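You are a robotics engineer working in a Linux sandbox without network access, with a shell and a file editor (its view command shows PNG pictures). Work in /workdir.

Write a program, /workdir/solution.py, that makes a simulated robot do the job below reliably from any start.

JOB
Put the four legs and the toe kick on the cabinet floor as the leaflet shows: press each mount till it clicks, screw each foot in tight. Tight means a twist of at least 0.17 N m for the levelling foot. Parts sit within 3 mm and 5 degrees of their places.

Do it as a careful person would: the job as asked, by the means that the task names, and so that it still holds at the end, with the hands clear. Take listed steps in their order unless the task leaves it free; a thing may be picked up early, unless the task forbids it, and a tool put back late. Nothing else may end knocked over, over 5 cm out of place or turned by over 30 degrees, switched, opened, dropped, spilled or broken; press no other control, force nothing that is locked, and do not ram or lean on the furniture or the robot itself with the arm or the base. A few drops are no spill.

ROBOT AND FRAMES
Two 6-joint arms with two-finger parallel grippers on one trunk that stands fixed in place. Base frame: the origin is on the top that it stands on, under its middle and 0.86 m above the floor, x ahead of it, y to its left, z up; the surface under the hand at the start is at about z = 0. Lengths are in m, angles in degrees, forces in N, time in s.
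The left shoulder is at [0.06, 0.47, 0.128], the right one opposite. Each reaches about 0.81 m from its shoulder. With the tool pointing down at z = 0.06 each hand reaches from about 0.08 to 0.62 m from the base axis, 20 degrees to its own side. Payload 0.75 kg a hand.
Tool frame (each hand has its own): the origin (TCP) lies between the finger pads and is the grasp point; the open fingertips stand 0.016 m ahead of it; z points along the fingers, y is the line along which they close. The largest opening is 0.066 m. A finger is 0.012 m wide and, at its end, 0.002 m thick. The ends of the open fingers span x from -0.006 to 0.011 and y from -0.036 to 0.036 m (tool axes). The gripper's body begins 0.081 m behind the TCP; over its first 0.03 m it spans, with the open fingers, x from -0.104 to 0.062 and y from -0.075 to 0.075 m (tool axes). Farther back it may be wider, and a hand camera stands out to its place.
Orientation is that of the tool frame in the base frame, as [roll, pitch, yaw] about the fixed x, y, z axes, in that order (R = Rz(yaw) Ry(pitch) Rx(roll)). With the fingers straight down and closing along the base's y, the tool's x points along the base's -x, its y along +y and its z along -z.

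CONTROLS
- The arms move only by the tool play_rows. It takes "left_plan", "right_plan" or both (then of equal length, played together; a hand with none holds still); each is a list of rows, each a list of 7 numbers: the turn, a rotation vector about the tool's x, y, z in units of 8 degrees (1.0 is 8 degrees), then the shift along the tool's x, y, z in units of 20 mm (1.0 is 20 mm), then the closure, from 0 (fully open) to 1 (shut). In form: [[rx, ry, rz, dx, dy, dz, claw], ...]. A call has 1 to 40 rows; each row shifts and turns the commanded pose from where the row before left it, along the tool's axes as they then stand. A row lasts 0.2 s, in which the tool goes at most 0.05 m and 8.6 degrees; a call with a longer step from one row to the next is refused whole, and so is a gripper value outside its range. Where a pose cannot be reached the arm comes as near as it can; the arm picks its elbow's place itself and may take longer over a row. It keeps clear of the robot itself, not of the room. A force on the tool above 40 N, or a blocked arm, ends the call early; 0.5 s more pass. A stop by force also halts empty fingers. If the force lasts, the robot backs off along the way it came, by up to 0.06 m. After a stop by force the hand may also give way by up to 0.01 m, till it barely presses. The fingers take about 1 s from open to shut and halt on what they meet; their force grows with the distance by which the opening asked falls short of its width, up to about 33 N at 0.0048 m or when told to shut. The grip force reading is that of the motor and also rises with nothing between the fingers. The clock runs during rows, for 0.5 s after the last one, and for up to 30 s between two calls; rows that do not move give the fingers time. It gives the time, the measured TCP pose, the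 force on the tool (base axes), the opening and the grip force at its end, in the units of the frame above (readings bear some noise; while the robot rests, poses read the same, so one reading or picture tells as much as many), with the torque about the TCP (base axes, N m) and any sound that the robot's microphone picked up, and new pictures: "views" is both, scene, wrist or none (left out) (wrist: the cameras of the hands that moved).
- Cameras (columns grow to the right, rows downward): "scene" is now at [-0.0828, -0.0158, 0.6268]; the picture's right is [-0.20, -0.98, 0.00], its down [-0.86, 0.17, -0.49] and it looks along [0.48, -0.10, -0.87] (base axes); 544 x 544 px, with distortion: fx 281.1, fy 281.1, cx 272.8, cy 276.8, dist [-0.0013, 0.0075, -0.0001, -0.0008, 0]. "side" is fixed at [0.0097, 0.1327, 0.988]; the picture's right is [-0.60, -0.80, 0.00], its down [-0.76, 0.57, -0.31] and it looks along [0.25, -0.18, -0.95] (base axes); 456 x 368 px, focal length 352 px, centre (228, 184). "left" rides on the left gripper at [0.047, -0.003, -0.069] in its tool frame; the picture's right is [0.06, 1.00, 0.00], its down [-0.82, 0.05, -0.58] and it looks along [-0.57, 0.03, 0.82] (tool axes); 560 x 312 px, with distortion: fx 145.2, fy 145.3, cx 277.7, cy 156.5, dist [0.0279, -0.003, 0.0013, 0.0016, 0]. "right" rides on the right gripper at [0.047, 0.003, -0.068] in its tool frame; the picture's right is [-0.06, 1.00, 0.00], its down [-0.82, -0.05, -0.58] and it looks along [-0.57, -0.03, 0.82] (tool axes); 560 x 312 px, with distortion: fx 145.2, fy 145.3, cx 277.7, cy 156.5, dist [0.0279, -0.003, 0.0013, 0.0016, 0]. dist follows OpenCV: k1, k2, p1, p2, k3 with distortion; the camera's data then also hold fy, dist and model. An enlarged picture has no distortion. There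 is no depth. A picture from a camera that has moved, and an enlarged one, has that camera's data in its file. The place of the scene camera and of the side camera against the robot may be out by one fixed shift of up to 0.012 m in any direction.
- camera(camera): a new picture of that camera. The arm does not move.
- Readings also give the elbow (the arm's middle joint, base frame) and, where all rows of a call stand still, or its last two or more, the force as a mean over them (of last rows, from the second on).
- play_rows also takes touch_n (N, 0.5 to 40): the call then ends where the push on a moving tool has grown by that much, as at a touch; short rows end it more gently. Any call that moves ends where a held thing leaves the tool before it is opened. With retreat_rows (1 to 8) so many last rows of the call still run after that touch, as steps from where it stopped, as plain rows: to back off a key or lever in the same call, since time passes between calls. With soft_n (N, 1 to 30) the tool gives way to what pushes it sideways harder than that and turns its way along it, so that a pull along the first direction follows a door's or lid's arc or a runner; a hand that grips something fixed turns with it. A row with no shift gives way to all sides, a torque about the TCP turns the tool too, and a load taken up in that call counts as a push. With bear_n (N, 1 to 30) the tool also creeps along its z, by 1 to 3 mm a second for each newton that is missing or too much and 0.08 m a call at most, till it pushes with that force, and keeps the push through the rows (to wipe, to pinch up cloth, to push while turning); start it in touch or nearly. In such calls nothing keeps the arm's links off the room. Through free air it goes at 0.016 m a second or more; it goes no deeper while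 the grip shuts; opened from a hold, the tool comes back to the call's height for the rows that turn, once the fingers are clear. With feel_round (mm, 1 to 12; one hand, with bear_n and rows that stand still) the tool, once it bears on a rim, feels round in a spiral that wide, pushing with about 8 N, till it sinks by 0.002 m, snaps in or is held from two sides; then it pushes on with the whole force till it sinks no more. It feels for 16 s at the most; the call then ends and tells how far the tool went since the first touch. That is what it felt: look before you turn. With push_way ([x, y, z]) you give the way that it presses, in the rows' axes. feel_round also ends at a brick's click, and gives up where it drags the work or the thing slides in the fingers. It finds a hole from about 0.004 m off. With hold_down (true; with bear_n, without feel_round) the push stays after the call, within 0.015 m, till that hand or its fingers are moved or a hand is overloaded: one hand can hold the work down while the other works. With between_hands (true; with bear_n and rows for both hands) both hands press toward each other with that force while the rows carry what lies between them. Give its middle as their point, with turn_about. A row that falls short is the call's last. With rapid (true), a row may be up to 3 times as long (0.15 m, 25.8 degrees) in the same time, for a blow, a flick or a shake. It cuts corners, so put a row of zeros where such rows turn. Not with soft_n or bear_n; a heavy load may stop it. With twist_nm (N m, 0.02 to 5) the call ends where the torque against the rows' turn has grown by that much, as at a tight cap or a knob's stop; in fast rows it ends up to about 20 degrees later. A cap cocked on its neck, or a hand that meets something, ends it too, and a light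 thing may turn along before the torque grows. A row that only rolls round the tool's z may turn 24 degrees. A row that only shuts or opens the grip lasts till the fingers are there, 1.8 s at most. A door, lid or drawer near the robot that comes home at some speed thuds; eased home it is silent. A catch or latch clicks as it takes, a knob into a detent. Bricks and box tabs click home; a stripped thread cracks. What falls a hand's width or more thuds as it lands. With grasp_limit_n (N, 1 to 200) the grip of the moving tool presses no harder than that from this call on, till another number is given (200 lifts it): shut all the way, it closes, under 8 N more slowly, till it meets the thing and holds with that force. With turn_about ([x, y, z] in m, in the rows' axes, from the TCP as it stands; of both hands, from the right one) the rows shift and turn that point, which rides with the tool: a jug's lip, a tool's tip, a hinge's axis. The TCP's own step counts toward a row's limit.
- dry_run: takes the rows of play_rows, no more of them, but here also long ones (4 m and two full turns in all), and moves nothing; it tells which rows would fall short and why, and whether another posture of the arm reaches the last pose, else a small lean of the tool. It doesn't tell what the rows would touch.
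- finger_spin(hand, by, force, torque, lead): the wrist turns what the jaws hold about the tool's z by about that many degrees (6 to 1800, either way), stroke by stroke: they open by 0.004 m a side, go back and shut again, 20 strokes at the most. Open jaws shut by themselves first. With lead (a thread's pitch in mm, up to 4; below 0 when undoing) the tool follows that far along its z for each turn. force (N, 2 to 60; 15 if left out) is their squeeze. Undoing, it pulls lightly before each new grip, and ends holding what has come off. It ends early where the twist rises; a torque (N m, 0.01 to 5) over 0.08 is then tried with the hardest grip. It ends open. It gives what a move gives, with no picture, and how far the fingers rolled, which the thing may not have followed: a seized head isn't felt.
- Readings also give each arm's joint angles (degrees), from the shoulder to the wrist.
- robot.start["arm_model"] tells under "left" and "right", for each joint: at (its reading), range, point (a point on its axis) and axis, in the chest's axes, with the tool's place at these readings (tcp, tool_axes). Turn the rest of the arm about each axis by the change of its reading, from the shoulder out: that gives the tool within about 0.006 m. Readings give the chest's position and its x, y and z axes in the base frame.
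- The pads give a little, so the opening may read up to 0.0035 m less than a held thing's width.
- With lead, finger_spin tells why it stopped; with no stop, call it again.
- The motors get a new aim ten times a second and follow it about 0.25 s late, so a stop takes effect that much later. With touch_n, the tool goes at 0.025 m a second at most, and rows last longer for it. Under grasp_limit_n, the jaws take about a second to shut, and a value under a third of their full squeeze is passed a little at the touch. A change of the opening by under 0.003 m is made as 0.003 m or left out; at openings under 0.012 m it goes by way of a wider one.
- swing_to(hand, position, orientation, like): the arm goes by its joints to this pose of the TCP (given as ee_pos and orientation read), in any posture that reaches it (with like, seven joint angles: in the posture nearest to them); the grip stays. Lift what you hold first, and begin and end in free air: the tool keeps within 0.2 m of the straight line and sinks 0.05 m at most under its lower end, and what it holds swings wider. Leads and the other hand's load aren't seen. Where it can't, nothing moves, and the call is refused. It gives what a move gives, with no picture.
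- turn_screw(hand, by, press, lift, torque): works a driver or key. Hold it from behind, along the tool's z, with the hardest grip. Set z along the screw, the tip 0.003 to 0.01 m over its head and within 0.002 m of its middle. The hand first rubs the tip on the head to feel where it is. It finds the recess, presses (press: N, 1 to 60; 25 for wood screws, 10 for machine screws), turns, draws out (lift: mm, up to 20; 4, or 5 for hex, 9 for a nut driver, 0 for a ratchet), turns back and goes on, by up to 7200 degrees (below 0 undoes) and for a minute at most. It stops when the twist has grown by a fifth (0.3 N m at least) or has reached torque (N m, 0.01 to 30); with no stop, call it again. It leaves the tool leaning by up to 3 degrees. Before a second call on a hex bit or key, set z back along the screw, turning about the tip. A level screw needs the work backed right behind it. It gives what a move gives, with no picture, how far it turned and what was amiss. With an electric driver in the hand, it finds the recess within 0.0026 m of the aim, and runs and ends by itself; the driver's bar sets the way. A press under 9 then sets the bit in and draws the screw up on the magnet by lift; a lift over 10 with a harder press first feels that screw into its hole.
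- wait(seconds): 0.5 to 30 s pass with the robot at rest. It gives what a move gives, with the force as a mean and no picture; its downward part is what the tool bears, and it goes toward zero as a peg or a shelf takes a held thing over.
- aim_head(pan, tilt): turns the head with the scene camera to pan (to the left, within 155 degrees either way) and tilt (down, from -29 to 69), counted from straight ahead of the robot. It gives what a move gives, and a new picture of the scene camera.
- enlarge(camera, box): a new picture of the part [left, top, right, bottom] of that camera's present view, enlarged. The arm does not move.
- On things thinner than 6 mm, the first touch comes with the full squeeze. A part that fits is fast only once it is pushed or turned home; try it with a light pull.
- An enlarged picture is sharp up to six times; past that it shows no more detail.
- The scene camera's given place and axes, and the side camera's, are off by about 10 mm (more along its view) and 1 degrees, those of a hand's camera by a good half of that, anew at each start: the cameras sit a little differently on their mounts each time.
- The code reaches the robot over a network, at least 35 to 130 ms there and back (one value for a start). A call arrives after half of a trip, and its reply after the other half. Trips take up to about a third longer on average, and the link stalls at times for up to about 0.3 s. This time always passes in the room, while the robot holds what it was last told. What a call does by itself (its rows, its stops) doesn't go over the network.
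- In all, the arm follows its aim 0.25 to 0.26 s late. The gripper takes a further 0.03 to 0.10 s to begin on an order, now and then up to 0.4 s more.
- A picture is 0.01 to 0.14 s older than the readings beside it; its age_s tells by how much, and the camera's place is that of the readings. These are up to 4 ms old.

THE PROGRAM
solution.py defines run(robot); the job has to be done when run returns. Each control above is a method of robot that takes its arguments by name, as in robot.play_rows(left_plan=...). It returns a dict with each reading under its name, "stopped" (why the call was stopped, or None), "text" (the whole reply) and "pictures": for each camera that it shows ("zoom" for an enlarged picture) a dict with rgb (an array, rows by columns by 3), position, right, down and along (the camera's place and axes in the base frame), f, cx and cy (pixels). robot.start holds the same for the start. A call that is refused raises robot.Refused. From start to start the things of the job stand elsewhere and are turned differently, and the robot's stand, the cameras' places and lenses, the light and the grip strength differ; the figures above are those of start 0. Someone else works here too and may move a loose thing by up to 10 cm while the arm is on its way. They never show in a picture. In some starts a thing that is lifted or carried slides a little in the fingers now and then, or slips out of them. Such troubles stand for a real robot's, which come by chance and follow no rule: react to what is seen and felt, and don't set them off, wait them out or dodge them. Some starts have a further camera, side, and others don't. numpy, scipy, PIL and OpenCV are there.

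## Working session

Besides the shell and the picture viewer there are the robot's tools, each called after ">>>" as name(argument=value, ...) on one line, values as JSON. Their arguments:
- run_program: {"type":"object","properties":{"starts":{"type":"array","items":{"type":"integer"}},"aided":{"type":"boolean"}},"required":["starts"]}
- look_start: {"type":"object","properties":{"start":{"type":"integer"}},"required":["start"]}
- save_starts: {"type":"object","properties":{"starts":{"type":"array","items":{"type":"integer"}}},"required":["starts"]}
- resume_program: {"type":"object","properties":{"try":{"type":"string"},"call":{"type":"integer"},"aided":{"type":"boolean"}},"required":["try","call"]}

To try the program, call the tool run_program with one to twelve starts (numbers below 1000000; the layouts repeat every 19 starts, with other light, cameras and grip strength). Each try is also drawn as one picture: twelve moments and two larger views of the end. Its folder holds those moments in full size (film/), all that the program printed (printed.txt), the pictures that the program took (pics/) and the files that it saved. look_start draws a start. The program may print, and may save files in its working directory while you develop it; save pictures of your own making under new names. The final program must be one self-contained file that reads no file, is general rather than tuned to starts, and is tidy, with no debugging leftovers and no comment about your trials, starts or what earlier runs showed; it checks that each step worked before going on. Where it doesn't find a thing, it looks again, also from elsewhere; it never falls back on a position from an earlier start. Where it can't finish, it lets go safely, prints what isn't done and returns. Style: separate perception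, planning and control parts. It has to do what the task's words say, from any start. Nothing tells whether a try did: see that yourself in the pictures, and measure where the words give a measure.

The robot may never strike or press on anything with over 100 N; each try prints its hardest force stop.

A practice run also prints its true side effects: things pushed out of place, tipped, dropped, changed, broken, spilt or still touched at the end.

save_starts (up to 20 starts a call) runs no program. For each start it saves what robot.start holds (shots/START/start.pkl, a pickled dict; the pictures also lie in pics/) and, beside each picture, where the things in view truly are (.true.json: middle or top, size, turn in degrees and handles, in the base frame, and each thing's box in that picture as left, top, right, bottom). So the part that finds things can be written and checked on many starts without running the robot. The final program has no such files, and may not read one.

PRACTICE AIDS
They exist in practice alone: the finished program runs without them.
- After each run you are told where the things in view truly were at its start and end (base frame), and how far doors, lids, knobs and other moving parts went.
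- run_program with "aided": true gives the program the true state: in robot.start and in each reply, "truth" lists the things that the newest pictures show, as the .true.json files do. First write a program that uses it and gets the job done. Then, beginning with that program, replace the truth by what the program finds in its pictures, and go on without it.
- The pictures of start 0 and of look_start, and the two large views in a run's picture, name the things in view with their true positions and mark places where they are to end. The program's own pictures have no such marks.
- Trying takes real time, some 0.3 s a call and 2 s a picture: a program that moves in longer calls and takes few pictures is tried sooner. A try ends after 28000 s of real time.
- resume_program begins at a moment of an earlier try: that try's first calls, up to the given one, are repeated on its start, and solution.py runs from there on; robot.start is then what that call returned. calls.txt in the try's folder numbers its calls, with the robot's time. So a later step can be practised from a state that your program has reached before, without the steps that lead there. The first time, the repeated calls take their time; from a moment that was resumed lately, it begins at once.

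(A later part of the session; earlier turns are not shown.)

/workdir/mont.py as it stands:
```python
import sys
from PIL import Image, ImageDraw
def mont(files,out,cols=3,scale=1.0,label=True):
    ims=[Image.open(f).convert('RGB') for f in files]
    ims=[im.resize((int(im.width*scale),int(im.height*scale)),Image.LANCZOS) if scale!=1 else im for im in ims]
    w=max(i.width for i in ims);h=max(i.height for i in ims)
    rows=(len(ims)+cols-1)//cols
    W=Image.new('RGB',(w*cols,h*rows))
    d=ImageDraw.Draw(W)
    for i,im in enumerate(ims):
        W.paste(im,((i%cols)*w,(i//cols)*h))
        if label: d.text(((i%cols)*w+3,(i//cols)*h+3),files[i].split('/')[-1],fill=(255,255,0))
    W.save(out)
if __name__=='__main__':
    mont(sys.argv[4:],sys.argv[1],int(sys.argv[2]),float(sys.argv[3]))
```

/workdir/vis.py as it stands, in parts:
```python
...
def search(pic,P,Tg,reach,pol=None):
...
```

>>> run_program(starts=[11,0], aided=true)

```text
start 11: the program ran to its end; ended at 946 s after 737 calls; force stops 0; side effects: none; picture: runs/028_start11/film.png
truly, at the start (base frame, m): cabinet floor panel middle [0.291, 0.06, 0.023], turned -90.0 degrees; leg tube middle [0.297, 0.234, 0.054], turned -9.0 degrees; leg tube middle [0.364, -0.138, 0.054], turned -1.0 degrees; leg tube middle [0.342, 0.32, 0.054], turned -77.0 degrees; leg tube middle [0.402, -0.204, 0.054], turned -52.0 degrees; toe kick middle [0.462, 0.06, 0.054], turned -90.0 degrees; leg mount middle [0.171, 0.257, 0.034], turned -13.0 degrees; levelling foot middle [0.419, 0.257, 0.032], turned -90.0 degrees; leg mount middle [0.203, -0.137, 0.035], turned -90.0 degrees; levelling foot middle [0.419, -0.137, 0.032], turned -90.0 degrees; leg mount middle [0.257, 0.318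, 0.035], turned -90.0 degrees; levelling foot middle [0.473, 0.318, 0.032], turned -90.0 degrees; leg mount middle [0.191, -0.257, 0.024], turned -153.0 degrees; levelling foot middle [0.473, -0.198, 0.032], turned -90.0 degrees; plinth legs kit board middle [0.335, 0.06, 0.018], turned -90.0 degrees; plinth legs leaflet middle [0.621, 0.054, 0.133], turned -90.0 degrees
truly, at the end (base frame, m): cabinet floor panel middle [0.301, 0.028, 0.023], turned -103.0 degrees; leg tube middle [0.367, 0.114, 0.078], turned -73.0 degrees; leg tube middle [0.322, -0.08, 0.078], turned 2.0 degrees; leg tube middle [0.245, 0.143, 0.078], turned -123.0 degrees; leg tube middle [0.2, -0.052, 0.078], turned -36.0 degrees; toe kick middle [0.359, 0.013, 0.072], turned -104.0 degrees; leg mount middle [0.245, 0.143, 0.04], turned -23.0 degrees; levelling foot middle [0.367, 0.114, 0.114], turned -160.0 degrees; leg mount middle [0.2, -0.052, 0.04], turned -102.0 degrees; levelling foot middle [0.419, -0.138, 0.031], turned -90.0 degrees; leg mount middle [0.367, 0.115, 0.04], turned -120.0 degrees; levelling foot middle [0.472, 0.317, 0.031], turned -90.0 degrees; leg mount middle [0.322, -0.08, 0.04], turned -25.0 degrees; levelling foot middle [0.473, -0.199, 0.031], turned -90.0 degrees; bored cabinet door middle [0.325, 0.65, 0.01], turned -90.0 degrees; cup hinge middle [0.57, 0.435, 0.022], turned -94.0 degrees
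Trying again: the seat of the toe kick cannot be made out.
Trying again: the foot does not get tight.
Trying again: the foot does not get tight.
Trying again: the foot is not in its seat.
Trying again: the foot is not where it was.
Trying again: the foot is not where it was.
Trying again: the foot is not where it was.
Trying again: the foot is not where it was.
Trying again: the foot is not where it was.
Trying again: the foot is not where it was.
Stopped: the foot is not where it was.
mount: done
tube: done
toe kick: done
foot: 4 not fitted

start 0: the program ran to its end; ended at 988 s after 882 calls; force stops 10, the hardest at 52 N; side effects: plinth kick is still touched; picture: runs/028_start0/film.png
truly, at the start (base frame, m): cabinet floor panel middle [0.291, -0.09, 0.023], turned -90.0 degrees; leg tube middle [0.36, 0.101, 0.054], turned 120.0 degrees; leg tube middle [0.28, -0.284, 0.054], turned -117.0 degrees; leg tube middle [0.258, 0.117, 0.054], turned -136.0 degrees; leg tube middle [0.341, -0.283, 0.054], turned -33.0 degrees; toe kick middle [0.463, -0.09, 0.054], turned -90.0 degrees; leg mount middle [0.15, 0.121, 0.027], turned -136.0 degrees; levelling foot middle [0.419, 0.107, 0.032], turned -90.0 degrees; leg mount middle [0.203, -0.287, 0.035], turned -90.0 degrees; levelling foot middle [0.419, -0.287, 0.032], turned -90.0 degrees; leg mount middle [0.277, 0.193, 0.036], turned -88.0 degrees; levelling foot middle [0.409, 0.187, 0.03], turned 35.0 degrees; leg mount middle [0.205, -0.364, 0.034], turned 117.0 degrees; levelling foot middle [0.473, -0.348, 0.032], turned -90.0 degrees; plinth legs kit board middle [0.335, -0.09, 0.018], turned -90.0 degrees; plinth legs leaflet middle [0.623, -0.094, 0.133], turned -92.0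 degrees
truly, at the end (base frame, m): cabinet floor panel middle [0.322, -0.091, 0.023], turned -81.0 degrees; leg tube middle [0.35, 0.015, 0.078], turned 116.0 degrees; leg tube middle [0.259, -0.204, 0.079], turned -80.0 degrees; leg tube middle [0.227, -0.006, 0.078], turned -145.0 degrees; leg tube middle [0.384, -0.179, 0.08], turned 151.0 degrees; toe kick middle [0.23, -0.402, 0.233], turned -164.0 degrees; leg mount middle [0.35, 0.015, 0.04], turned -16.0 degrees; levelling foot middle [0.419, 0.106, 0.031], turned -90.0 degrees; leg mount middle [0.26, -0.203, 0.04], turned -67.0 degrees; levelling foot middle [0.419, -0.287, 0.031], turned -90.0 degrees; leg mount middle [0.227, -0.005, 0.04], turned -103.0 degrees; levelling foot middle [0.409, 0.187, 0.03], turned 35.0 degrees; leg mount middle [0.383, -0.182, 0.04], turned 121.0 degrees; levelling foot middle [0.473, -0.348, 0.031], turned -90.0 degrees; bored cabinet door middle [0.325, 0.5, 0.01], turned -90.0 degrees; cup hinge middle [0.567, 0.358, 0.022], turned -92.0 degrees
Trying again: the fingers missed the tube.
Trying again: the fingers missed the tube.
Trying again: the tube does not go down.
Trying again: the tube does not go down.
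Trying again: the toe kick would not go in.
Trying again: the cabinet floor is not where it was.
Trying again: the cabinet floor is not where it was.
Trying again: the toe kick would not go in.
Trying again: the toe kick would not go in.
Trying again: the right arm did not get where it should.
Trying again: the right arm did not get where it should.
Trying again: the toe kick is not in the fingers.
Trying again: no grasp of the toe kick was found.
Stopped: no grasp of the toe kick was found.
mount: done
tube: done
toe kick: 1 not fitted
foot: 4 not fitted
```

```bash
cd /workdir; cat > lg.sh <<'EOF'
# lg.sh run from to [all]  : log lines between call numbers
awk -v a=$2 -v b=$3 '$1>=a && $1<=b' runs/$1/log.txt | if [ -z "$4" ]; then grep -v '  \. [lr] '; else cat; fi | sed 's/  */ /g; s/ cpu 0\.[0-9]//' | cut -c1-${W:-200}
EOF
grep -E '== STEP|TROUBLE|CAL' runs/028_start11/log.txt | sed 's/  */ /g' | cut -c1-150; echo; grep -E '== STEP|TROUBLE|CAL' runs/028_start0/log.txt | sed 's/  */ /g'| cut -c1-150
```

```text
 32 44.7 CAL miss [ 2.6 3.2 5.7 10. 8.5 3.6 2.3] off [ 3.7 -0.6 -1.2 -0.5 0.1 3.7] shift [-31.7 7. -10.4] cam [ 46.2 -6.3 -77.2]
 32 44.7 CAL miss [1. 0.8 0.9 5.8 1.5 0.7 0.9] off [ 1.1 -0.6 0.3 -0.5 -1.3 1.2] shift [-14.2 17.4 -1. ] cam [ 49.2 -4.8 -75.4]
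 32 44.7 CAL miss [0.6 0.2 1. 0.5 0.8 0.7 1.1] off [ 0.8 -0.3 0.3 -0.5 -1.5 0.9] shift [-12.3 19.1 0.8] cam [ 49.2 -4.4 -75.8]
 54 82.6 CAL miss [0.5 0.4 0.3 0.3 0.4 0.2 0.4] off [ 1.1 0.1 0.1 -0.8 -0.2 3.1] shift [ 3.7 19.1 0. ] cam [ 53.8 1.6 -80.8]
 54 82.6 CAL miss [0.6 0.5 0.4 0.3 0.4 0.2 0.4] off [ 1.1 0.1 0. -0.8 -0.2 3.1] shift [ 3.6 19. 0.1] cam [ 53.9 1.6 -80.8]
 54 82.6 CAL miss [0.5 0.4 0.3 0.3 0.4 0.2 0.4] off [ 1.1 0.1 0. -0.8 -0.2 3.1] shift [ 3.6 19.1 0.1] cam [ 53.9 1.6 -80.8]
 54 82.6 == STEP mount home 0 placed 0
 69 105.7 == STEP mount home 0 placed 0
 100 135.4 == STEP mount home 1 placed 1
 111 156.0 == STEP mount home 1 placed 1
 138 182.1 == STEP mount home 2 placed 2
 148 197.6 == STEP mount home 2 placed 2
 171 220.7 == STEP mount home 3 placed 3
 181 243.2 == STEP mount home 3 placed 3
 221 282.6 == STEP tube home 4 placed 4
 230 299.1 == STEP tube home 4 placed 4
 261 330.6 == STEP tube home 5 placed 5
 270 342.4 == STEP tube home 5 placed 5
 305 377.1 == STEP tube home 6 placed 6
 320 399.7 == STEP tube home 6 placed 6
 355 436.0 == STEP tube home 7 placed 7
 364 448.4 == STEP tube home 7 placed 7
 405 485.4 == STEP toe kick home 8 placed 8
 420 509.4 == STEP toe kick home 8 placed 8
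 425 512.2 !! TROUBLE the seat of the toe kick cannot be made out
 425 512.2 !! TROUBLE the seat of the toe kick cannot be made out
 437 521.7 == STEP toe kick home 8 placed 8
 478 565.1 == STEP foot home 9 placed 9
 491 587.9 == STEP foot home 9 placed 9
 535 630.8 == STEP foot home 9 placed 10
 584 710.3 !! TROUBLE the foot does not get tight
 596 721.7 == STEP foot home 9 placed 10
 637 781.5 !! TROUBLE the foot does not get tight
 649 792.9 == STEP foot home 9 placed 10
 652 806.5 !! TROUBLE the foot is not in its seat
 652 806.5 !! TROUBLE the foot is not in its seat
 662 812.0 == STEP foot home 9 placed 9
 664 824.2 !! TROUBLE the foot is not where it was
 674 831.3 == STEP foot home 9 placed 9
 676 843.6 !! TROUBLE the foot is not where it was
 686 849.9 == STEP foot home 9 placed 9
 688 865.5 !! TROUBLE the foot is not where it was
 698 871.7 == STEP foot home 9 placed 9
 700 887.2 !! TROUBLE the foot is not where it was
 710 893.5 == STEP foot home 9 placed 9
 712 906.1 !! TROUBLE the foot is not where it was
 722 913.2 == STEP foot home 9 placed 9
 724 923.2 !! TROUBLE the foot is not where it was
 734 930.4 == STEP foot home 9 placed 9
 736 939.9 !! TROUBLE the foot is not where it was

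 32 43.2 CAL miss [0.7 0.7 0.4 0.3 0.8 0.5 0.8] off [ 0.2 -0.2 0.3 -0.2 -0.3 -0.2] shift [-3.7 -5.6 0.7] cam [ 44.4 -5.8 -66.1]
 32 43.2 CAL miss [0.7 0.7 0.4 0.4 0.8 0.6 0.9] off [ 0.2 -0.3 0.3 -0.2 -0.3 -0.1] shift [-4. -5.6 0.6] cam [ 44.4 -5.8 -66. ]
 32 43.2 CAL miss [0.6 0.6 0.4 0.3 0.8 0.5 0.8] off [ 0.2 -0.2 0.3 -0.2 -0.3 -0.1] shift [-4. -5.6 0.6] cam [ 44.4 -5.8 -66. ]
 54 76.1 CAL miss [0.3 0.6 0.5 0.2 0.6 0.9 0.6] off [ 0.2 -0.2 -0. 0.1 -0.3 0.4] shift [-1.5 -6.4 -0.1] cam [ 46. 6.6 -64.4]
 54 76.1 CAL miss [0.3 0.6 0.5 0.2 0.6 0.9 0.6] off [ 0.2 -0.2 -0. 0.1 -0.3 0.4] shift [-1.5 -6.4 -0.1] cam [ 46. 6.6 -64.4]
 54 76.1 CAL miss [0.3 0.6 0.5 0.2 0.6 0.8 0.6] off [ 0.2 -0.2 -0. 0.1 -0.3 0.4] shift [-1.5 -6.4 -0.1] cam [ 46. 6.6 -64.4]
 54 76.1 == STEP mount home 0 placed 0
 68 99.7 == STEP mount home 0 placed 0
 93 122.7 == STEP mount home 1 placed 1
 102 137.0 == STEP mount home 1 placed 1
 131 165.7 == STEP mount home 2 placed 2
 145 191.6 == STEP mount home 2 placed 2
 170 215.8 == STEP mount home 3 placed 3
 179 231.3 == STEP mount home 3 placed 3
 216 265.1 == STEP tube home 4 placed 4
 225 280.6 !! TROUBLE the fingers missed the tube
 237 287.3 == STEP tube home 4 placed 4
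 249 308.6 == STEP tube home 4 placed 4
 287 346.5 == STEP tube home 5 placed 5
 297 360.6 !! TROUBLE the fingers missed the tube
 309 369.4 == STEP tube home 5 placed 5
 324 391.9 == STEP tube home 5 placed 5
 356 420.8 == STEP tube home 6 placed 6
 369 437.0 == STEP tube home 6 placed 6
 403 467.8 == STEP tube home 6 placed 7
 435 499.1 !! TROUBLE the tube does not go down
 447 507.7 == STEP tube home 6 placed 7
 478 543.2 !! TROUBLE the tube does not go down
 490 551.8 == STEP tube home 6 placed 7
 517 584.6 == STEP tube home 7 placed 7
 527 602.8 == STEP tube home 7 placed 7
 572 647.4 == STEP toe kick home 8 placed 8
 583 665.6 == STEP toe kick home 8 placed 8
 650 730.4 !! TROUBLE the toe kick would not go in
 650 730.4 !! TROUBLE the toe kick would not go in
 660 735.8 == STEP toe kick home 8 placed 8
 687 767.8 !! TROUBLE the cabinet floor is not where it was
 687 767.8 !! TROUBLE the cabinet floor is not where it was
 699 776.6 == STEP toe kick home 8 placed 8
 712 795.1 !! TROUBLE the cabinet floor is not where it was
 712 795.1 !! TROUBLE the cabinet floor is not where it was
 724 803.9 == STEP toe kick home 8 placed 8
 759 845.8 !! TROUBLE the toe kick would not go in
 759 845.8 !! TROUBLE the toe kick would not go in
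 769 851.0 == STEP toe kick home 8 placed 8
 799 886.1 !! TROUBLE the toe kick would not go in
 799 886.1 !! TROUBLE the toe kick would not go in
 809 891.4 == STEP toe kick home 8 placed 8
 835 923.6 !! TROUBLE the right arm did not get where it should
 835 923.6 !! TROUBLE the right arm did not get where it should
 847 931.5 == STEP toe kick home 8 placed 8
 848 941.1 !! TROUBLE the right arm did not get where it should
 848 941.1 !! TROUBLE the right arm did not get where it should
 860 950.5 == STEP toe kick home 8 placed 8
 861 962.1 !! TROUBLE the toe kick is not in the fingers
 861 962.1 !! TROUBLE the toe kick is not in the fingers
 873 973.0 == STEP toe kick home 8 placed 8
 873 973.0 !! TROUBLE no grasp of the toe kick was found
 882 987.8 == STEP toe kick home 8 placed 8
 882 987.8 !! TROUBLE no grasp of the toe kick was found
```

```bash
cd /workdir && W=170 sh lg.sh 028_start11 230 262 all; echo; W=170 sh lg.sh 028_start0 216 226 all
```

```text
 230 299.1 LOC tube share 0.88 at [335.3 341.6 116.3] tilt 0.7 d [-0.6 0.3 -0.4] 1.3° TRUE [343. 320. 116.] tilt 1 yaw -78.0 err [-7.7 21.6 0.3]
 230 299.1 == STEP tube home 4 placed 4
 230 299.1 deliver left [tube0 tube1 tube2 tube3] 
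 230 299.1 plan put Move(0.1 left [205.2 180.3 110.6]/1°/120 52 tube3)
 230 299.1 insert left Move(0.1 left [205.2 180.3 110.6]/1°/120 52 tube3) 
 230 299.1 plan lookout [223. 150.2 149.6]/1°/120
 231 303.9 . l 18 [225.5 151.3 147.3] 1.7° q6 -6 F [-1.6 7.5 -3.2] tz -0.01 gap 28.8 
 232 303.9 LOC tube share 0.91 at [226.2 151.8 114.5] tilt 0.7 d [ 0.1 -0.4 -0.4] 0.2° TRUE [231. 131. 116.] tilt 1 yaw -110.0 err [-4.8 20.8 -1.5]
 233 303.9 LOC panel share 0.92 at [287.4 82.6 31.7] tilt 0.1 d [ 0.5 0.9 -0.3] 0.1° TRUE [291. 60. 23.] tilt 0 yaw -90.0 err [-3.6 22.6 -0.3]
 234 303.9 LOC mount share 0.90 at [206. 181. 40.4] tilt 0.3 d [ 0.2 -0.4 0.8] 0.4° TRUE [211. 160. 41.] tilt 0 yaw -10.0 err [-5. 21. -0.6]
 235 305.8 . l 4 [203.7 180. 146.3] 1.1° q6 -6 F [ 4.9 -6.2 0.6] tz -0.11 gap 28.8 
 235 305.8 approach [205.5 180.7 134.7]/1°/121 [0.0, 0.0, 0.011] 2 0.0005 
 236 306.8 . l 2 [206.1 181.6 138.6] 1.4° q6 -6 F [-0.5 0.5 1.8] tz 0.07 gap 28.8 
 237 307.9 . l 2 [205.6 180.9 135.2] 1.4° q6 -6 F [-0.1 0.1 2.2] tz -0.06 gap 28.8 
 238 308.9 . l 2 [205.1 180.7 134.7] 1.4° q6 -7 F [0.6 1.1 3.3] tz -0.07 gap 28.8 
 238 308.9 press [205.5 180.7 110.7]/1°/121 28 
 239 309.9 . l 2 [205.3 180.6 130.8] 1.5° q6 -7 F [ 1.8 -1.2 2.7] tz 0.02 gap 28.8 
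 240 310.9 . l 2 [205.2 180.5 129. ] 1.6° q6 -6 F [ 0.8 -0.9 8.7] tz 0.02 gap 28.8 
 241 312.0 . l 2 [205.1 180.2 128.5] 1.7° q6 -6 F [ 0.5 -0.6 9.7] tz 0.03 gap 28.8 
 242 313.0 . l 2 [205.4 180.3 127.1] 1.7° q6 -6 F [ 2.5 -2.9 13.5] tz -0.01 gap 28.8 
 243 314.0 . l 2 [205.3 180.4 126.4] 1.8° q6 -6 F [-0.9 2.9 12.8] tz -0.01 gap 28.8 
 244 315.1 . l 2 [205.1 180.3 125.5] 1.8° q6 -7 F [-1.2 2.1 13.7] tz 0.02 gap 28.8 
 245 316.1 . l 2 [205.3 180.5 124.5] 1.9° q6 -6 F [ 1. 0.6 16.5] tz -0.03 gap 28.8 
 246 317.1 . l 2 [205.2 180.4 123.8] 1.6° q6 -6 F [-0.3 -0.2 20.7] tz 0.01 gap 28.8 
 247 318.1 . l 2 [205. 180.8 119.7] 1.5° q6 -6 F [-0.1 1.2 19.1] tz -0.05 gap 28.8 
 248 319.2 . l 2 [205.1 180.7 116.7] 1.5° q6 -6 F [ 1.2 -1.8 23.1] tz -0.03 gap 28.8 
 249 320.2 . l 2 [205.1 180.8 113.9] 1.5° q6 -6 F [ 1.7 -1.7 22.1] tz 0.01 gap 28.8 
 250 321.2 . l 2 [204.9 181. 111.9] 1.5° q6 -6 F [ 2.1 -2.1 22.1] tz -0.01 gap 28.8 
 251 322.2 . l 2 [205.1 180.6 110. ] 1.4° q6 -6 F [ 1.8 -0.2 25.9] tz -0.09 gap 28.8 
 252 323.3 . l 2 [205.2 180.5 109.6] 1.5° q6 -7 F [ 2.2 -2.1 28.1] tz 0.04 gap 28.8 
 253 324.3 . l 2 [205.2 180.8 109. ] 1.5° q6 -7 F [ 2.9 -1.7 34. ] tz -0.02 gap 28.8 
 254 325.3 . l 2 [205.3 180.8 108.9] 1.4° q6 -7 F [ 1.7 -2.6 38.9] tz -0.01 gap 28.8 
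 254 325.3 relax 
 255 326.4 . l 2 [205. 180.6 108.8] 1.4° q6 -7 F [ 2.1 -2.3 -1.2] tz 0.15 gap 28.8 
 256 326.4 LOC tube share 0.82 at [205.3 181.4 77.3] tilt 0.8 d [-0.3 0.7 1.2] 1.0° TRUE [211. 159. 78.] tilt 0 yaw -110.0 err [-5.7 22.4 -0.7]
 256 326.4 let_go left 0.0516 
 256 326.4 relax 
 257 327.6 . l 2 [205. 180.6 108.9] 1.4° q6 -7 F [ 2.1 -2.4 -1. ] tz 0.11 gap 28.8 
 257 327.6 grip 0.0516 
 258 328.6 . l 1 [204.9 180.4 109.2] 1.4° q6 -6 F [ 1.8 -2.1 -0.3] tz 0.09 gap 51.7 
 258 328.6 withdraw left [-0.001, 0.0, 0.055] 
 259 330.6 . l 7 [202.2 180.9 165.5] 1.5° q6 -6 F [ 0.6 0.1 -4.1] tz 0.01 gap 51.7 
 259 330.6 check_seat left tube3 
 260 330.6 LOC panel share 0.93 at [287.1 82.7 31.8] tilt 0.0 d [-0.3 0.1 -0.2] 0.0° TRUE [291. 60. 23.] tilt 0 yaw -90.0 err [-3.9 22.7 -0.2]
 261 330.6 LOC tube share 0.76 at [205.1 180.9 77.3] tilt 0.8 d [ 0.2 -0.6 -0.1] 0.0° TRUE [211. 159. 78.] tilt 0 yaw -110.0 err [-5.9 21.9 -0.7]
 261 330.6 == STEP tube home 5 placed 5
 261 330.6 pick [tube@[ 402. -181. 54.]/1° tube@[291. 256. 54.]/1° tube@[ 362. -115. 54.]/0°] [tube0 tube1 tube2] 
 261 330.6 plan pick Move(0.2 left [292. 256.9 85.7]/1°/143 52 [tube@[291. 256. 54.]/1° tube@[ 0. 0. 32.]/179°])
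 261 330.6 plan hover [293.4 258.3 165.7]/1°/143
 262 333.5 . l 8 [292.1 258. 163.8] 2.1° q6 -7 F [ 5.4 -5.6 1.1] tz -0.05 gap 51.7 

 216 265.1 SEARCH panel [288.5 -93.3 32. ]/179°/-90 TRUE [291. -89. 23.] tilt 0 yaw -90.0 err [-2.5 -4.3 0. ]
 216 265.1 toe kick@[445. -94. 54.]/1° q 1.05 TRUE [462. -90. 54.] tilt 0 yaw -90.0 err [-2.7 -3.7 0.2]
 216 265.1 tube@[ 278. -289. 54.]/0° q 0.79 TRUE [ 280. -284. 54.] tilt 0 yaw -117.0 err [-1.5 -4.6 -0.1]
 216 265.1 tube@[357. 96. 54.]/0° q 0.79 TRUE [360. 101. 54.] tilt 0 yaw 120.0 err [-3. -5. -0.]
 216 265.1 foot@[418. 103. 31.]/1° q 0.79 TRUE [419. 107. 32.] tilt 0 yaw -90.0 err [-1.5 -4.1 -1.4]
 216 265.1 foot@[406. 183. 31.]/0° q 0.77 TRUE [409. 187. 30.] tilt 0 yaw 35.0 err [-3.4 -4.4 0.6]
 216 265.1 tube@[ 339. -287. 54.]/0° q 0.73 TRUE [ 341. -283. 54.] tilt 0 yaw -33.0 err [-1.7 -4.4 -0. ]
 216 265.1 tube@[255. 112. 54.]/0° q 0.72 TRUE [258. 117. 54.] tilt 0 yaw -136.0 err [-2.9 -5.3 -0.1]
 216 265.1 foot@[ 419. -292. 31.]/0° q 0.65 TRUE [ 419. -287. 32.] tilt 0 yaw -90.0 err [ 0.3 -5.1 -1.4]
 216 265.1 foot@[ 473. -353. 31.]/0° q 0.64 TRUE [ 473. -348. 32.] tilt 0 yaw -90.0 err [ 0.4 -4.9 -1.4]
 216 265.1 == STEP tube home 4 placed 4
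 216 265.1 pick [tube@[ 278. -289. 54.]/0° tube@[357. 96. 54.]/0° tube@[ 339. -287. 54.]/0° tube@[255. 112. 54.]/0°] [tube0 tube1 tube2 tube3] 
 216 265.1 plan pick Move(0.5 right [ 339.3 -287.9 86. ]/0°/-150 52 [tube@[ 339. -287. 54.]/0° tube@[ 0. 0. 32.]/179°])
 216 265.1 plan hover [ 339.4 -289. 166. ]/0°/-150
 217 271.2 . r 12 [ 341.2 -292. 157.9] 1.0° q6 3 F [-4.9 -4.5 -2.2] tz 0.08 gap 51.6 
 218 271.2 LOC tube share 0.71 at [ 335.4 -288. 55.9] tilt 16.4 d [-3.9 -0.6 1.9] 15.8° TRUE [ 341. -283. 54.] tilt 0 yaw -33.0 err [-5.6 -5. 1.9]
 218 271.2 plan pick Move(0.4 right [ 330.5 -295.6 86.6]/16°/-166 52 [tube@[ 335. -288. 56.]/16° tube@[ 0. 0. 32.]/179°])
 218 271.2 close_in right [ 330.5 -295.6 86.6]/16°/-166 
 219 273.5 . r 7 [ 322.6 -304.3 121.9] 16.9° q6 7 F [6.8 3.7 0.2] tz 0.11 gap 51.6 
 219 273.5 approach [ 330.5 -295.6 86.6]/16°/-166 [-0.005, -0.008, 0.034] 3 0.001 
 220 274.8 . r 3 [ 327.1 -300.6 106.2] 15.8° q6 8 F [ 1.7 -0.4 3.3] tz 0.04 gap 51.6 
 221 275.7 . r 2 [ 327.5 -297.5 97.1] 16.7° q6 6 F [1.8 1.6 3.2] tz 0.0 gap 51.6 
 222 276.9 . r 3 [ 331. -297.1 86.5] 16.2° q6 7 F [ 0.8 -0.4 3.3] tz 0.06 gap 51.6 
 223 277.8 . r 2 [ 330.3 -295.7 85.8] 16.1° q6 7 F [-4. -4.9 -2.1] tz 0.04 gap 51.6 
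 223 277.8 grip 0 
 224 279.2 . r 1 [ 331.2 -295.2 85.7] 16.0° q6 8 F [-1.5 -1.9 -1.4] tz 0.07 gap 0.0 
 224 279.2 grip 0.0516 
 225 280.6 . r 1 [ 330.5 -294.7 85.8] 16.1° q6 8 F [-1.9 -2.1 -1.2] tz -0.01 gap 51.3 
 225 280.6 !! TROUBLE the fingers missed the tube
 225 280.6 back_off 
 225 280.6 relax 
 226 281.5 . r 2 [ 330.1 -293.9 86. ] 16.2° q6 8 F [ 6.2 3.4 -0.5] tz -0.02 gap 51.3 
 226 281.5 withdraw right [-0.008, -0.012, 0.048] 
```

View /workdir/runs/028_start0/ov/0218_tube.jpg

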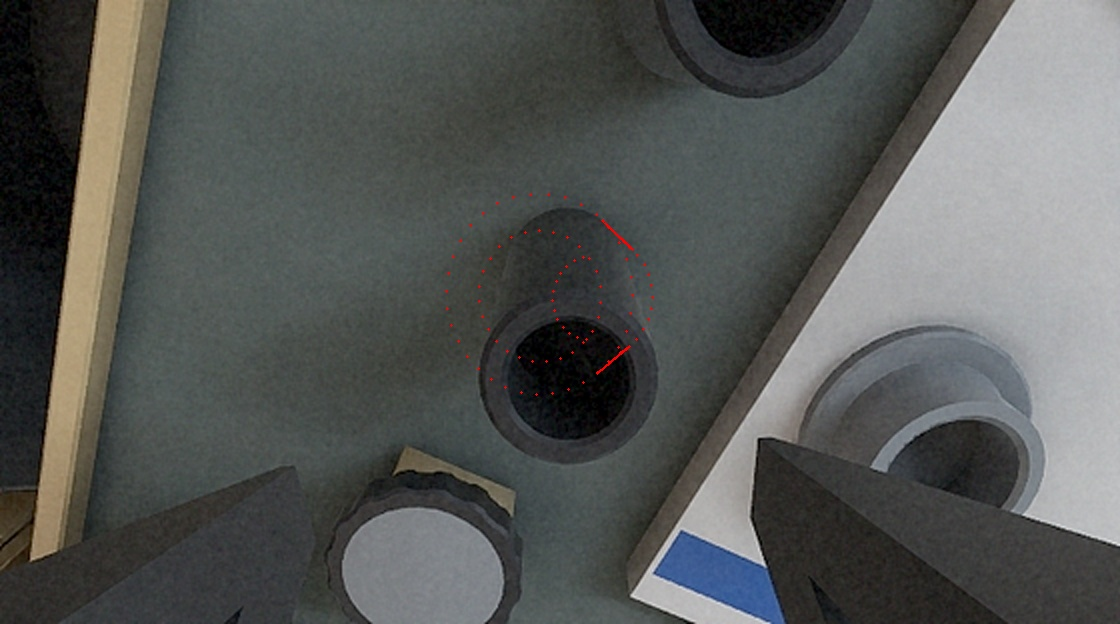

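```bash
cd /workdir && cat > locs.py <<'EOF'
import sys,re,numpy as np
# summary of LOC errors relative to panel err
for run in sys.argv[1:]:
    off=None;ctx=''
    for l in open('runs/%s/log.txt'%run):
        w=l.split()
        if len(w)<3: continue
        if w[2] in('pick','insert','check_seat','screw_in','press_home','set_down'): ctx=w[2]
        m=re.search(r'err \[(.*)\]',l)
        if not m: continue
        e=np.array(m.group(1).split(),float)
        if 'SEARCH' in l: off=e*[1,1,0]
        if 'LOC' in l and off is not None and int(w[0])>60:
            sh=float(re.search(r'share (\S+)',l).group(1)); t=re.findall(r'tilt (\S+)',l); dt=float(t[0])-float(t[1])
            if sh<.72 or np.linalg.norm((e-off)[:2])>4.5 or abs(e[2])>2 or abs(dt)>2.5: print(run[4:],w[0],ctx,w[3],'sh',sh,'err',(e-off).round(1),'tilt',t)
EOF
python locs.py 028_start0 028_start11 | cut -c1-110 | awk '{printf "%s | ", $0; if (NR%2==0) print ""}' | head -80
```

```text
start0 165 insert mount sh 0.71 err [-2.2 -0.3 -1.3] tilt ['3.8', '0'] | start0 218 pick tube sh 0.71 err [-3.1 -0.7  1.9] tilt ['16.4', '0'] | 
start0 289 pick tube sh 0.6 err [-12.6  25.4  28.5] tilt ['3.5', '90'] | start0 289 pick tube sh 0.62 err [-12.7  25.5  29.1] tilt ['3.7', '90'] | 
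start0 358 pick tube sh 0.6 err [ 9.7 -4.4  5.4] tilt ['13.4', '0'] | start0 358 pick tube sh 0.53 err [ 0.1 -1.  -1.9] tilt ['1.2', '0'] | 
start0 371 insert tube sh 0.7 err [ 0.8 -1.1 -0.4] tilt ['0.3', '1'] | start0 398 insert tube sh 0.65 err [-0.8 -0.2 -0.4] tilt ['1.8', '3'] | 
start0 529 insert tube sh 0.84 err [ 1.6 -0.3  1.9] tilt ['0.4', '179'] | start0 557 insert tube sh 0.63 err [ 7.2  2.1 -4.4] tilt ['4.2', '180'] | 
start0 562 check_seat tube sh 0.49 err [ 7.   2.5 -5.1] tilt ['3.8', '180'] | start0 574 pick toe sh 0.75 err [-0.3  5.3  9.1] tilt ['1.1', '0'] | 
start0 583 pick toe sh 0.65 err [ 0.   6.6 10.4] tilt ['1.1', '1'] | start0 585 insert toe sh 0.69 err [-1.1  6.4  6.7] tilt ['1.1', '1'] | 
start0 587 insert tube sh 0.0 err [ 6.2  2.4 -5.8] tilt ['3.8', '180'] | start0 604 insert toe sh 0.75 err [1.2 1.2 5.5] tilt ['0.5', '7'] | 
start0 607 insert toe sh 0.7 err [0.3 2.  6.9] tilt ['1.3', '8'] | start0 609 insert tube sh 0.0 err [ 5.3  3.3 -5.9] tilt ['3.8', '179'] | 
start0 627 insert toe sh 0.72 err [2.4 1.9 4.9] tilt ['1.0', '7'] | start0 630 insert toe sh 0.79 err [0.3 0.9 8.2] tilt ['0.3', '8'] | 
start0 632 insert tube sh 0.0 err [ 5.1  2.  -6.3] tilt ['3.7', '178'] | start0 649 insert toe sh 0.77 err [0.9 0.3 7.6] tilt ['1.2', '8'] | 
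start0 662 insert toe sh 0.75 err [-0.4  0.7  8.3] tilt ['1.2', '7'] | start0 664 insert tube sh 0.0 err [ 3.9  1.8 -6.3] tilt ['3.7', '177'] | 
start0 683 insert toe sh 0.69 err [ 0.3 -2.6 10.9] tilt ['1.0', '12'] | start0 686 insert toe sh 0.67 err [-1.  -4.1 11. ] tilt ['0.1', '13'] | 
start0 687 insert panel sh 0.44 err [ 1.9 26.7  0.2] tilt ['0.1', '0'] | start0 701 insert toe sh 0.59 err [ 1.5 -3.  13.9] tilt ['3.0', '12'] | 
start0 701 insert toe sh 0.75 err [-1.  -4.1 14.9] tilt ['1.7', '12'] | start0 703 insert tube sh 0.0 err [ 6.4  4.3 -6.2] tilt ['3.7', '175'] | 
start0 708 insert toe sh 0.69 err [-0.2 -7.6 15.9] tilt ['1.6', '16'] | start0 711 insert toe sh 0.67 err [ 1.4 -7.8 15.4] tilt ['1.8', '17'] | 
start0 712 insert panel sh 0.41 err [ 0.3 10.7  0.1] tilt ['0.0', '0'] | start0 726 insert toe sh 0.61 err [ 0.4 -7.5 14.2] tilt ['1.9', '15'] | 
start0 728 insert tube sh 0.0 err [ 6.4  4.3 -6.9] tilt ['3.8', '175'] | start0 733 insert toe sh 0.46 err [ -1.4 -10.6  13.8] tilt ['3.9', '24'] | 
start0 733 insert toe sh 0.75 err [-13.1 -11.6  11. ] tilt ['3.2', '24'] | start0 736 insert toe sh 0.83 err [-18.7 -14.5  10.2] tilt ['1.5', '29'] | 
start0 738 insert tube sh 0.0 err [ 6.6  4.5 -6.7] tilt ['3.8', '175'] | start0 739 insert tube sh 0.87 err [-0.4 -1.1  2.3] tilt ['2.3', '1'] | 
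start0 748 insert toe sh 0.31 err [-19.  -15.8  13.4] tilt ['0.8', '33'] | start0 748 insert toe sh 0.76 err [-13.3 -13.6  19.6] tilt ['1.9', '33'] | 
start0 751 insert toe sh 0.67 err [-13.  -13.7  20.2] tilt ['0.4', '30'] | start0 753 insert tube sh 0.0 err [ 7.9  3.4 -6.4] tilt ['3.8', '175'] | 
start0 754 insert tube sh 0.77 err [-0.1 -1.3  2.3] tilt ['2.9', '1'] | start0 758 insert toe sh 0.65 err [-13.8  -7.2  22.1] tilt ['3.2', '18'] | 
start0 771 insert toe sh 0.69 err [-15.  -22.9  14. ] tilt ['0.6', '44'] | start0 773 insert tube sh 0.0 err [ 7.3  3.5 -6.8] tilt ['3.7', '175'] | 
start0 774 insert tube sh 0.82 err [ 0.4 -1.1  2.3] tilt ['2.3', '1'] | start0 778 insert toe sh 0.82 err [-18.2 -31.2   4.3] tilt ['5.4', '66'] | 
start0 781 insert toe sh 0.68 err [-16.8 -28.8   8.9] tilt ['3.5', '59'] | start0 783 insert tube sh 0.0 err [ 7.2  3.3 -6.9] tilt ['3.7', '175'] | 
start0 784 insert tube sh 0.77 err [ 0.1 -1.5  2.5] tilt ['2.3', '1'] | start0 788 insert toe sh 0.5 err [-16.2 -31.2   5.9] tilt ['7.8', '67'] | 
start0 788 insert toe sh 0.83 err [-15.7 -30.7   0.9] tilt ['8.0', '67'] | start0 791 insert toe sh 0.68 err [-18.  -28.8   6.4] tilt ['2.0', '58'] | 
start0 793 insert tube sh 0.0 err [ 8.2  4.  -6.6] tilt ['3.7', '175'] | start0 794 insert tube sh 0.76 err [-0.3 -1.7  2.5] tilt ['2.3', '1'] | 
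start0 798 insert toe sh 0.72 err [-14.3 -32.4   0.3] tilt ['6.5', '69'] | start0 811 insert toe sh 0.62 err [-16.3 -27.8  11.7] tilt ['0.6', '56'] | 
start0 813 insert tube sh 0.0 err [ 7.3  4.3 -6.8] tilt ['3.8', '175'] | start0 814 insert tube sh 0.79 err [ 0.1 -0.5  2.2] tilt ['2.5', '1'] | 
start0 818 insert toe sh 0.45 err [-16.  -34.2   0.7] tilt ['6.0', '74'] | start0 818 insert toe sh 0.61 err [ -2.5 -35.6   6.6] tilt ['5.2', '74'] | 
start0 821 insert toe sh 0.58 err [ -4.  -32.4  11. ] tilt ['1.2', '65'] | start0 821 insert toe sh 0.45 err [  6.1 -32.8   4.9] tilt ['3.3', '65'] | 
start0 823 insert tube sh 0.0 err [ 8.6  3.8 -6.3] tilt ['3.8', '175'] | start0 824 insert tube sh 0.73 err [ 0.7 -1.   2.4] tilt ['2.7', '1'] | 
start0 828 insert toe sh 0.5 err [ -1.6 -40.6  -7.2] tilt ['9.0', '84'] | start0 828 insert toe sh 0.52 err [  8.1 -37.    9.6] tilt ['9.1', '84'] | 
start0 831 insert toe sh 0.45 err [ 10.2 -34.5   3.8] tilt ['0.8', '80'] | start0 831 insert toe sh 0.54 err [ 25.5 -35.8  23.5] tilt ['5.3', '80'] | 
start0 833 insert tube sh 0.0 err [ 8.1  4.  -6.5] tilt ['3.8', '175'] | start0 834 insert tube sh 0.63 err [-0.4  0.5  1.1] tilt ['1.9', '1'] | 
start11 174 pick mount sh 0.87 err [ 4.9 -2.1  1.5] tilt ['38.8', '38'] | start11 181 pick mount sh 0.97 err [ 5.4 -1.7  1.1] tilt ['39.2', '39'] | 
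start11 263 pick tube sh 0.73 err [-1.2 -1.9 -4.5] tilt ['1.1', '0'] | start11 270 pick tube sh 0.69 err [-1.9 -0.8 -0.9] tilt ['0.7', '1'] | 
start11 357 pick tube sh 0.7 err [3.3 1.2 2.4] tilt ['0.6', '0'] | start11 407 pick toe sh 0.86 err [2.6 2.6 3.5] tilt ['2.0', '0'] | 
start11 424 insert tube sh 0.0 err [1.4 0.1 1. ] tilt ['1.0', '0'] | start11 425 insert tube sh 0.0 err [-1.6 -0.1  0.1] tilt ['0.8', '0'] | 
start11 442 insert tube sh 0.0 err [-0.5 -1.   0.5] tilt ['0.7', '0'] | start11 495 insert tube sh 0.67 err [ 1.4  3.  -2.9] tilt ['1.2', '1'] | 
start11 514 insert tube sh 0.66 err [-2.1  1.6  2.9] tilt ['0.8', '1'] | start11 569 check_seat foot sh 0.37 err [20.7 23.7  3.5] tilt ['0.7', '0'] | 
start11 579 check_seat foot sh 0.39 err [19.8 30.4  8.3] tilt ['1.0', '1'] | start11 614 check_seat foot sh 0.35 err [31.5 19.9  1.8] tilt ['1.8', '1'] | 
start11 624 check_seat foot sh 0.32 err [24.3 26.8 -1.9] tilt ['1.3', '1'] | start11 633 check_seat foot sh 0.33 err [23.  32.   3.6] tilt ['2.0', '2'] | 
start11 651 check_seat panel sh 0.61 err [ 5.9 -0.1  0.1] tilt ['0.1', '0'] | start11 652 check_seat foot sh 0.12 err [-264.2 -248.1   87.6] tilt ['0.5', '0'] | 
start11 664 pick foot sh 0.18 err [-276.8 -247.7   83.9] tilt ['4.4', '0'] | start11 664 pick foot sh 0.36 err [-250.4 -227.2   29.2] tilt ['97.6', '0'] | 
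start11 676 pick foot sh 0.15 err [-275.7 -244.1   82. ] tilt ['2.7', '0'] | start11 676 pick foot sh 0.38 err [-250.3 -226.5   30.1] tilt ['97.5', '0'] | 
start11 688 pick foot sh 0.2 err [-276.7 -241.6   85.9] tilt ['3.9', '0'] | start11 688 pick foot sh 0.36 err [-250.1 -226.1   26.7] tilt ['97.4', '0'] | 
start11 700 pick foot sh 0.16 err [-274.8 -244.8   85.4] tilt ['3.2', '0'] | start11 700 pick foot sh 0.37 err [-250.1 -227.7   27.7] tilt ['97.4', '0'] | 
start11 712 pick foot sh 0.15 err [-276.5 -240.9   86.6] tilt ['0.8', '0'] | start11 712 pick foot sh 0.36 err [-250.6 -225.1   29.1] tilt ['97.6', '0'] | 
start11 724 pick foot sh 0.19 err [-276.9 -247.2   80.8] tilt ['5.4', '0'] | start11 724 pick foot sh 0.36 err [-250.4 -227.1   29.9] tilt ['97.2', '0'] | 
start11 736 pick foot sh 0.2 err [-272.1 -247.5   82.5] tilt ['4.0', '0'] | start11 736 pick foot sh 0.36 err [-250.  -226.9   26.7] tilt ['97.6', '0'] | 
```

```bash
cd /workdir && python mont.py view/a.png 2 0.7 runs/028_start0/ov/0574_kick.jpg runs/028_start0/ov/0583_kick.jpg runs/028_start0/ov/0585_kick.jpg runs/028_start11/ov/0407_kick.jpg runs/028_start11/ov/0420_kick.jpg runs/028_start0/ov/0557_tube.jpg; W=170 sh lg.sh 028_start11 405 478
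```

```text
 405 485.4 SEARCH panel [286.9 81.2 32. ]/179°/-89 TRUE [291. 59. 23.] tilt 0 yaw -90.0 err [-4.1 22.2 0. ]
 405 485.4 toe kick@[443. 84. 53.]/1° q 1.03 TRUE [462. 60. 54.] tilt 0 yaw -90.0 err [-4.1 23.7 -0.2]
 405 485.4 foot@[468. 343. 30.]/0° q 0.70 TRUE [473. 318. 32.] tilt 0 yaw -90.0 err [-5.4 24.7 -1.9]
 405 485.4 foot@[ 419. -114. 30.]/1° q 0.65 TRUE [ 419. -137. 32.] tilt 0 yaw -90.0 err [ 0.4 22.8 -1.7]
 405 485.4 foot@[ 474. -174. 30.]/0° q 0.59 TRUE [ 473. -198. 32.] tilt 0 yaw -90.0 err [ 1. 23.5 -1.9]
 405 485.4 foot@[415. 281. 30.]/1° q 0.59 TRUE [419. 257. 32.] tilt 0 yaw -90.0 err [-4.3 23.8 -1.8]
 405 485.4 == STEP toe kick home 8 placed 8
 405 485.4 pick [toe kick@[443. 84. 53.]/1°] [toe kick0] 
 405 485.4 plan pick Move(2.0 left [479.5 85.8 91.2]/10°/90 34 [toe kick@[443. 84. 53.]/1° toe kick@[ 4. -37. 37.]/169°])
 405 485.4 plan hover [477.9 96.2 150.2]/10°/90
 407 495.0 LOC toe kick share 0.86 at [446.1 84.6 57.1] tilt 2.0 d [2.6 1.1 3.6] 0.7° TRUE [462. 60. 54.] tilt 0 yaw -90.0 err [-1.5 24.8 3.5]
 407 495.0 plan pick Move(1.4 left [481.8 86.5 95.1]/9°/90 34 [toe kick@[446. 85. 57.]/2° toe kick@[ 4. -37. 37.]/169°])
 407 495.0 close_in left [481.8 86.5 95.1]/9°/90 
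 408 496.7 approach [481.8 86.5 95.1]/9°/90 [-0.001, 0.006, 0.035] 3 0.001 
 417 506.3 grip 0 
 418 507.5 withdraw left [0.0, 0.0, 0.06] 
 420 509.4 LOC toe kick share 0.86 at [446.8 83.7 97.9] tilt 2.3 d [ 0.9 -0.4 -1.1] 1.1° TRUE [463. 60. 98.] tilt 0 yaw -90.0 err [-1.7 24. 0.5]
 420 509.4 == STEP toe kick home 8 placed 8
 420 509.4 deliver left [toe kick0] 
 420 509.4 plan put Move(0.3 left [368.1 83.8 109.4]/9°/90 34 toe kick0)
 420 509.4 insert left Move(0.3 left [368.1 83.8 109.4]/9°/90 34 toe kick0) 
 420 509.4 plan lookout [368.1 83.8 170.4]/9°/90
 422 512.2 LOC toe kick share 0.85 at [331.6 83.5 130. ] tilt 0.8 d [ 0.5 0.5 -0.3] 0.7° TRUE [349. 60. 130.] tilt 2 yaw -90.0 err [-2.9 23.7 0.1]
 423 512.2 LOC panel share 1.00 at [287.6 80.9 32.8] tilt 0.0 d [ 0.7 -0.4 0.8] 0.0° TRUE [291. 59. 23.] tilt 0 yaw -90.0 err [-3.4 21.9 0.8]
 424 512.2 LOC tube share 0.00 at [333.3 -18.7 79. ] tilt 1.0 d [0. 0. 0.] 0.0° TRUE [336. -41. 78.] tilt 0 yaw 15.0 err [-2.7 22.3 1. ]
 425 512.2 LOC tube share 0.00 at [330.3 181.1 78.1] tilt 0.8 d [0. 0. 0.] 0.0° TRUE [336. 159. 78.] tilt 0 yaw -16.0 err [-5.7 22.1 0.1]
 425 512.2 !! TROUBLE the seat of the toe kick cannot be made out
 425 512.2 !! TROUBLE the seat of the toe kick cannot be made out
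 425 512.2 back_off 
 425 512.2 relax 
 426 513.9 withdraw left [0.0, 0.0, 0.05] 
 427 516.0 take_stock toe kick 
 437 521.7 SEARCH panel [286.9 81.2 32. ]/179°/-89 TRUE [291. 59. 23.] tilt 0 yaw -90.0 err [-4.1 22.2 0. ]
 437 521.7 foot@[468. 343. 30.]/0° q 0.70 TRUE [473. 318. 32.] tilt 0 yaw -90.0 err [-5.3 24.7 -1.9]
 437 521.7 foot@[ 419. -114. 30.]/1° q 0.66 TRUE [ 419. -137. 32.] tilt 0 yaw -90.0 err [ 0.4 22.8 -1.7]
 437 521.7 foot@[415. 281. 30.]/1° q 0.60 TRUE [419. 257. 32.] tilt 0 yaw -90.0 err [-4.3 23.8 -1.7]
 437 521.7 foot@[ 474. -175. 30.]/0° q 0.59 TRUE [ 473. -198. 32.] tilt 0 yaw -90.0 err [ 1. 23.4 -1.9]
 437 521.7 == STEP toe kick home 8 placed 8
 437 521.7 deliver left [toe kick0] 
 437 521.7 plan put Move(0.5 left [368.1 83.3 109.3]/9°/90 34 toe kick0)
 437 521.7 insert left Move(0.5 left [368.1 83.3 109.3]/9°/90 34 toe kick0) 
 437 521.7 plan lookout [328.9 17.9 212.3]/9°/90
 439 530.9 LOC toe kick share 0.86 at [297.2 14.9 167. ] tilt 1.3 d [0.3 0.6 0. ] 0.5° TRUE [312. -8. 167.] tilt 3 yaw -90.0 err [-0.3 23. -0. ]
 440 530.9 LOC panel share 0.96 at [288.3 80.1 33.2] tilt 0.0 d [ 1.4 -1.1 1.2] 0.0° TRUE [291. 59. 23.] tilt 0 yaw -90.0 err [-2.7 21.1 1.2]
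 441 530.9 LOC tube share 0.79 at [333.6 -19.5 78.6] tilt 1.2 d [ 0.1 0.2 -0.8] 0.2° TRUE [336. -41. 78.] tilt 0 yaw 15.0 err [-2.4 21.5 0.6]
 442 530.9 LOC tube share 0.00 at [331.4 180.2 78.5] tilt 0.7 d [0. 0. 0.] 0.0° TRUE [336. 159. 78.] tilt 0 yaw -16.0 err [-4.6 21.2 0.5]
 443 534.1 approach [369.5 81.7 156.1]/9°/90 [0.0, 0.0, 0.011] 2 0.0005 
 451 542.4 press [369.5 81.7 110.1]/9°/90 14 
 461 552.6 relax 
 463 553.7 LOC toe kick share 0.95 at [332.4 85.6 73.3] tilt 0.6 d [-0.1 -0.6 0.7] 1.3° TRUE [349. 61. 73.] tilt 1 yaw -90.0 err [-2.1 24.8 0.5]
 463 553.7 let_go left 0.034 
 463 553.7 relax 
 464 554.9 grip 0.034 
 465 556.9 withdraw left [0.001, 0.008, 0.054] 
 466 559.0 check_seat left toe kick0 
 467 559.0 LOC panel share 1.00 at [287.3 79.1 32.7] tilt 0.2 d [-1. -1. 0.7] 0.2° TRUE [291. 60. 23.] tilt 0 yaw -90.0 err [-3.7 19.1 0.7]
 468 559.0 LOC toe kick share 0.90 at [332.6 86. 74.3] tilt 0.7 d [1.3 1.2 1.3] 0.3° TRUE [350. 61. 73.] tilt 1 yaw -90.0 err [-2.9 25.1 1.5]
 468 559.0 take_stock foot 
 478 565.1 SEARCH panel [287.3 81.5 32. ]/179°/-89 TRUE [291. 60. 23.] tilt 0 yaw -90.0 err [-3.7 21.5 0. ]
 478 565.1 foot@[468. 343. 30.]/0° q 0.66 TRUE [473. 318. 32.] tilt 0 yaw -90.0 err [-5.3 24.7 -1.9]
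 478 565.1 foot@[ 419. -114. 30.]/1° q 0.63 TRUE [ 419. -137. 32.] tilt 0 yaw -90.0 err [ 0.4 22.8 -1.7]
 478 565.1 foot@[ 474. -175. 30.]/0° q 0.56 TRUE [ 473. -198. 32.] tilt 0 yaw -90.0 err [ 1. 23.4 -1.9]
 478 565.1 foot@[415. 281. 30.]/1° q 0.56 TRUE [419. 257. 32.] tilt 0 yaw -90.0 err [-4.4 23.9 -1.8]
 478 565.1 == STEP foot home 9 placed 9
 478 565.1 pick [foot@[468. 343. 30.]/0° foot@[ 419. -114. 30.]/1° foot@[ 474. -175. 30.]/0° foot@[415. 281. 30.]/1°] [foot0 foot1 foot2 foot3] 
 478 565.1 plan pick Move(0.8 left [414.1 280.9 52.2]/1°/-176 66 [foot@[415. 281. 30.]/1° foot@[ 0. 0. 22.]/179°]) cpu 1.8
 478 565.1 plan hover [412.3 281. 132.2]/1°/-176
```

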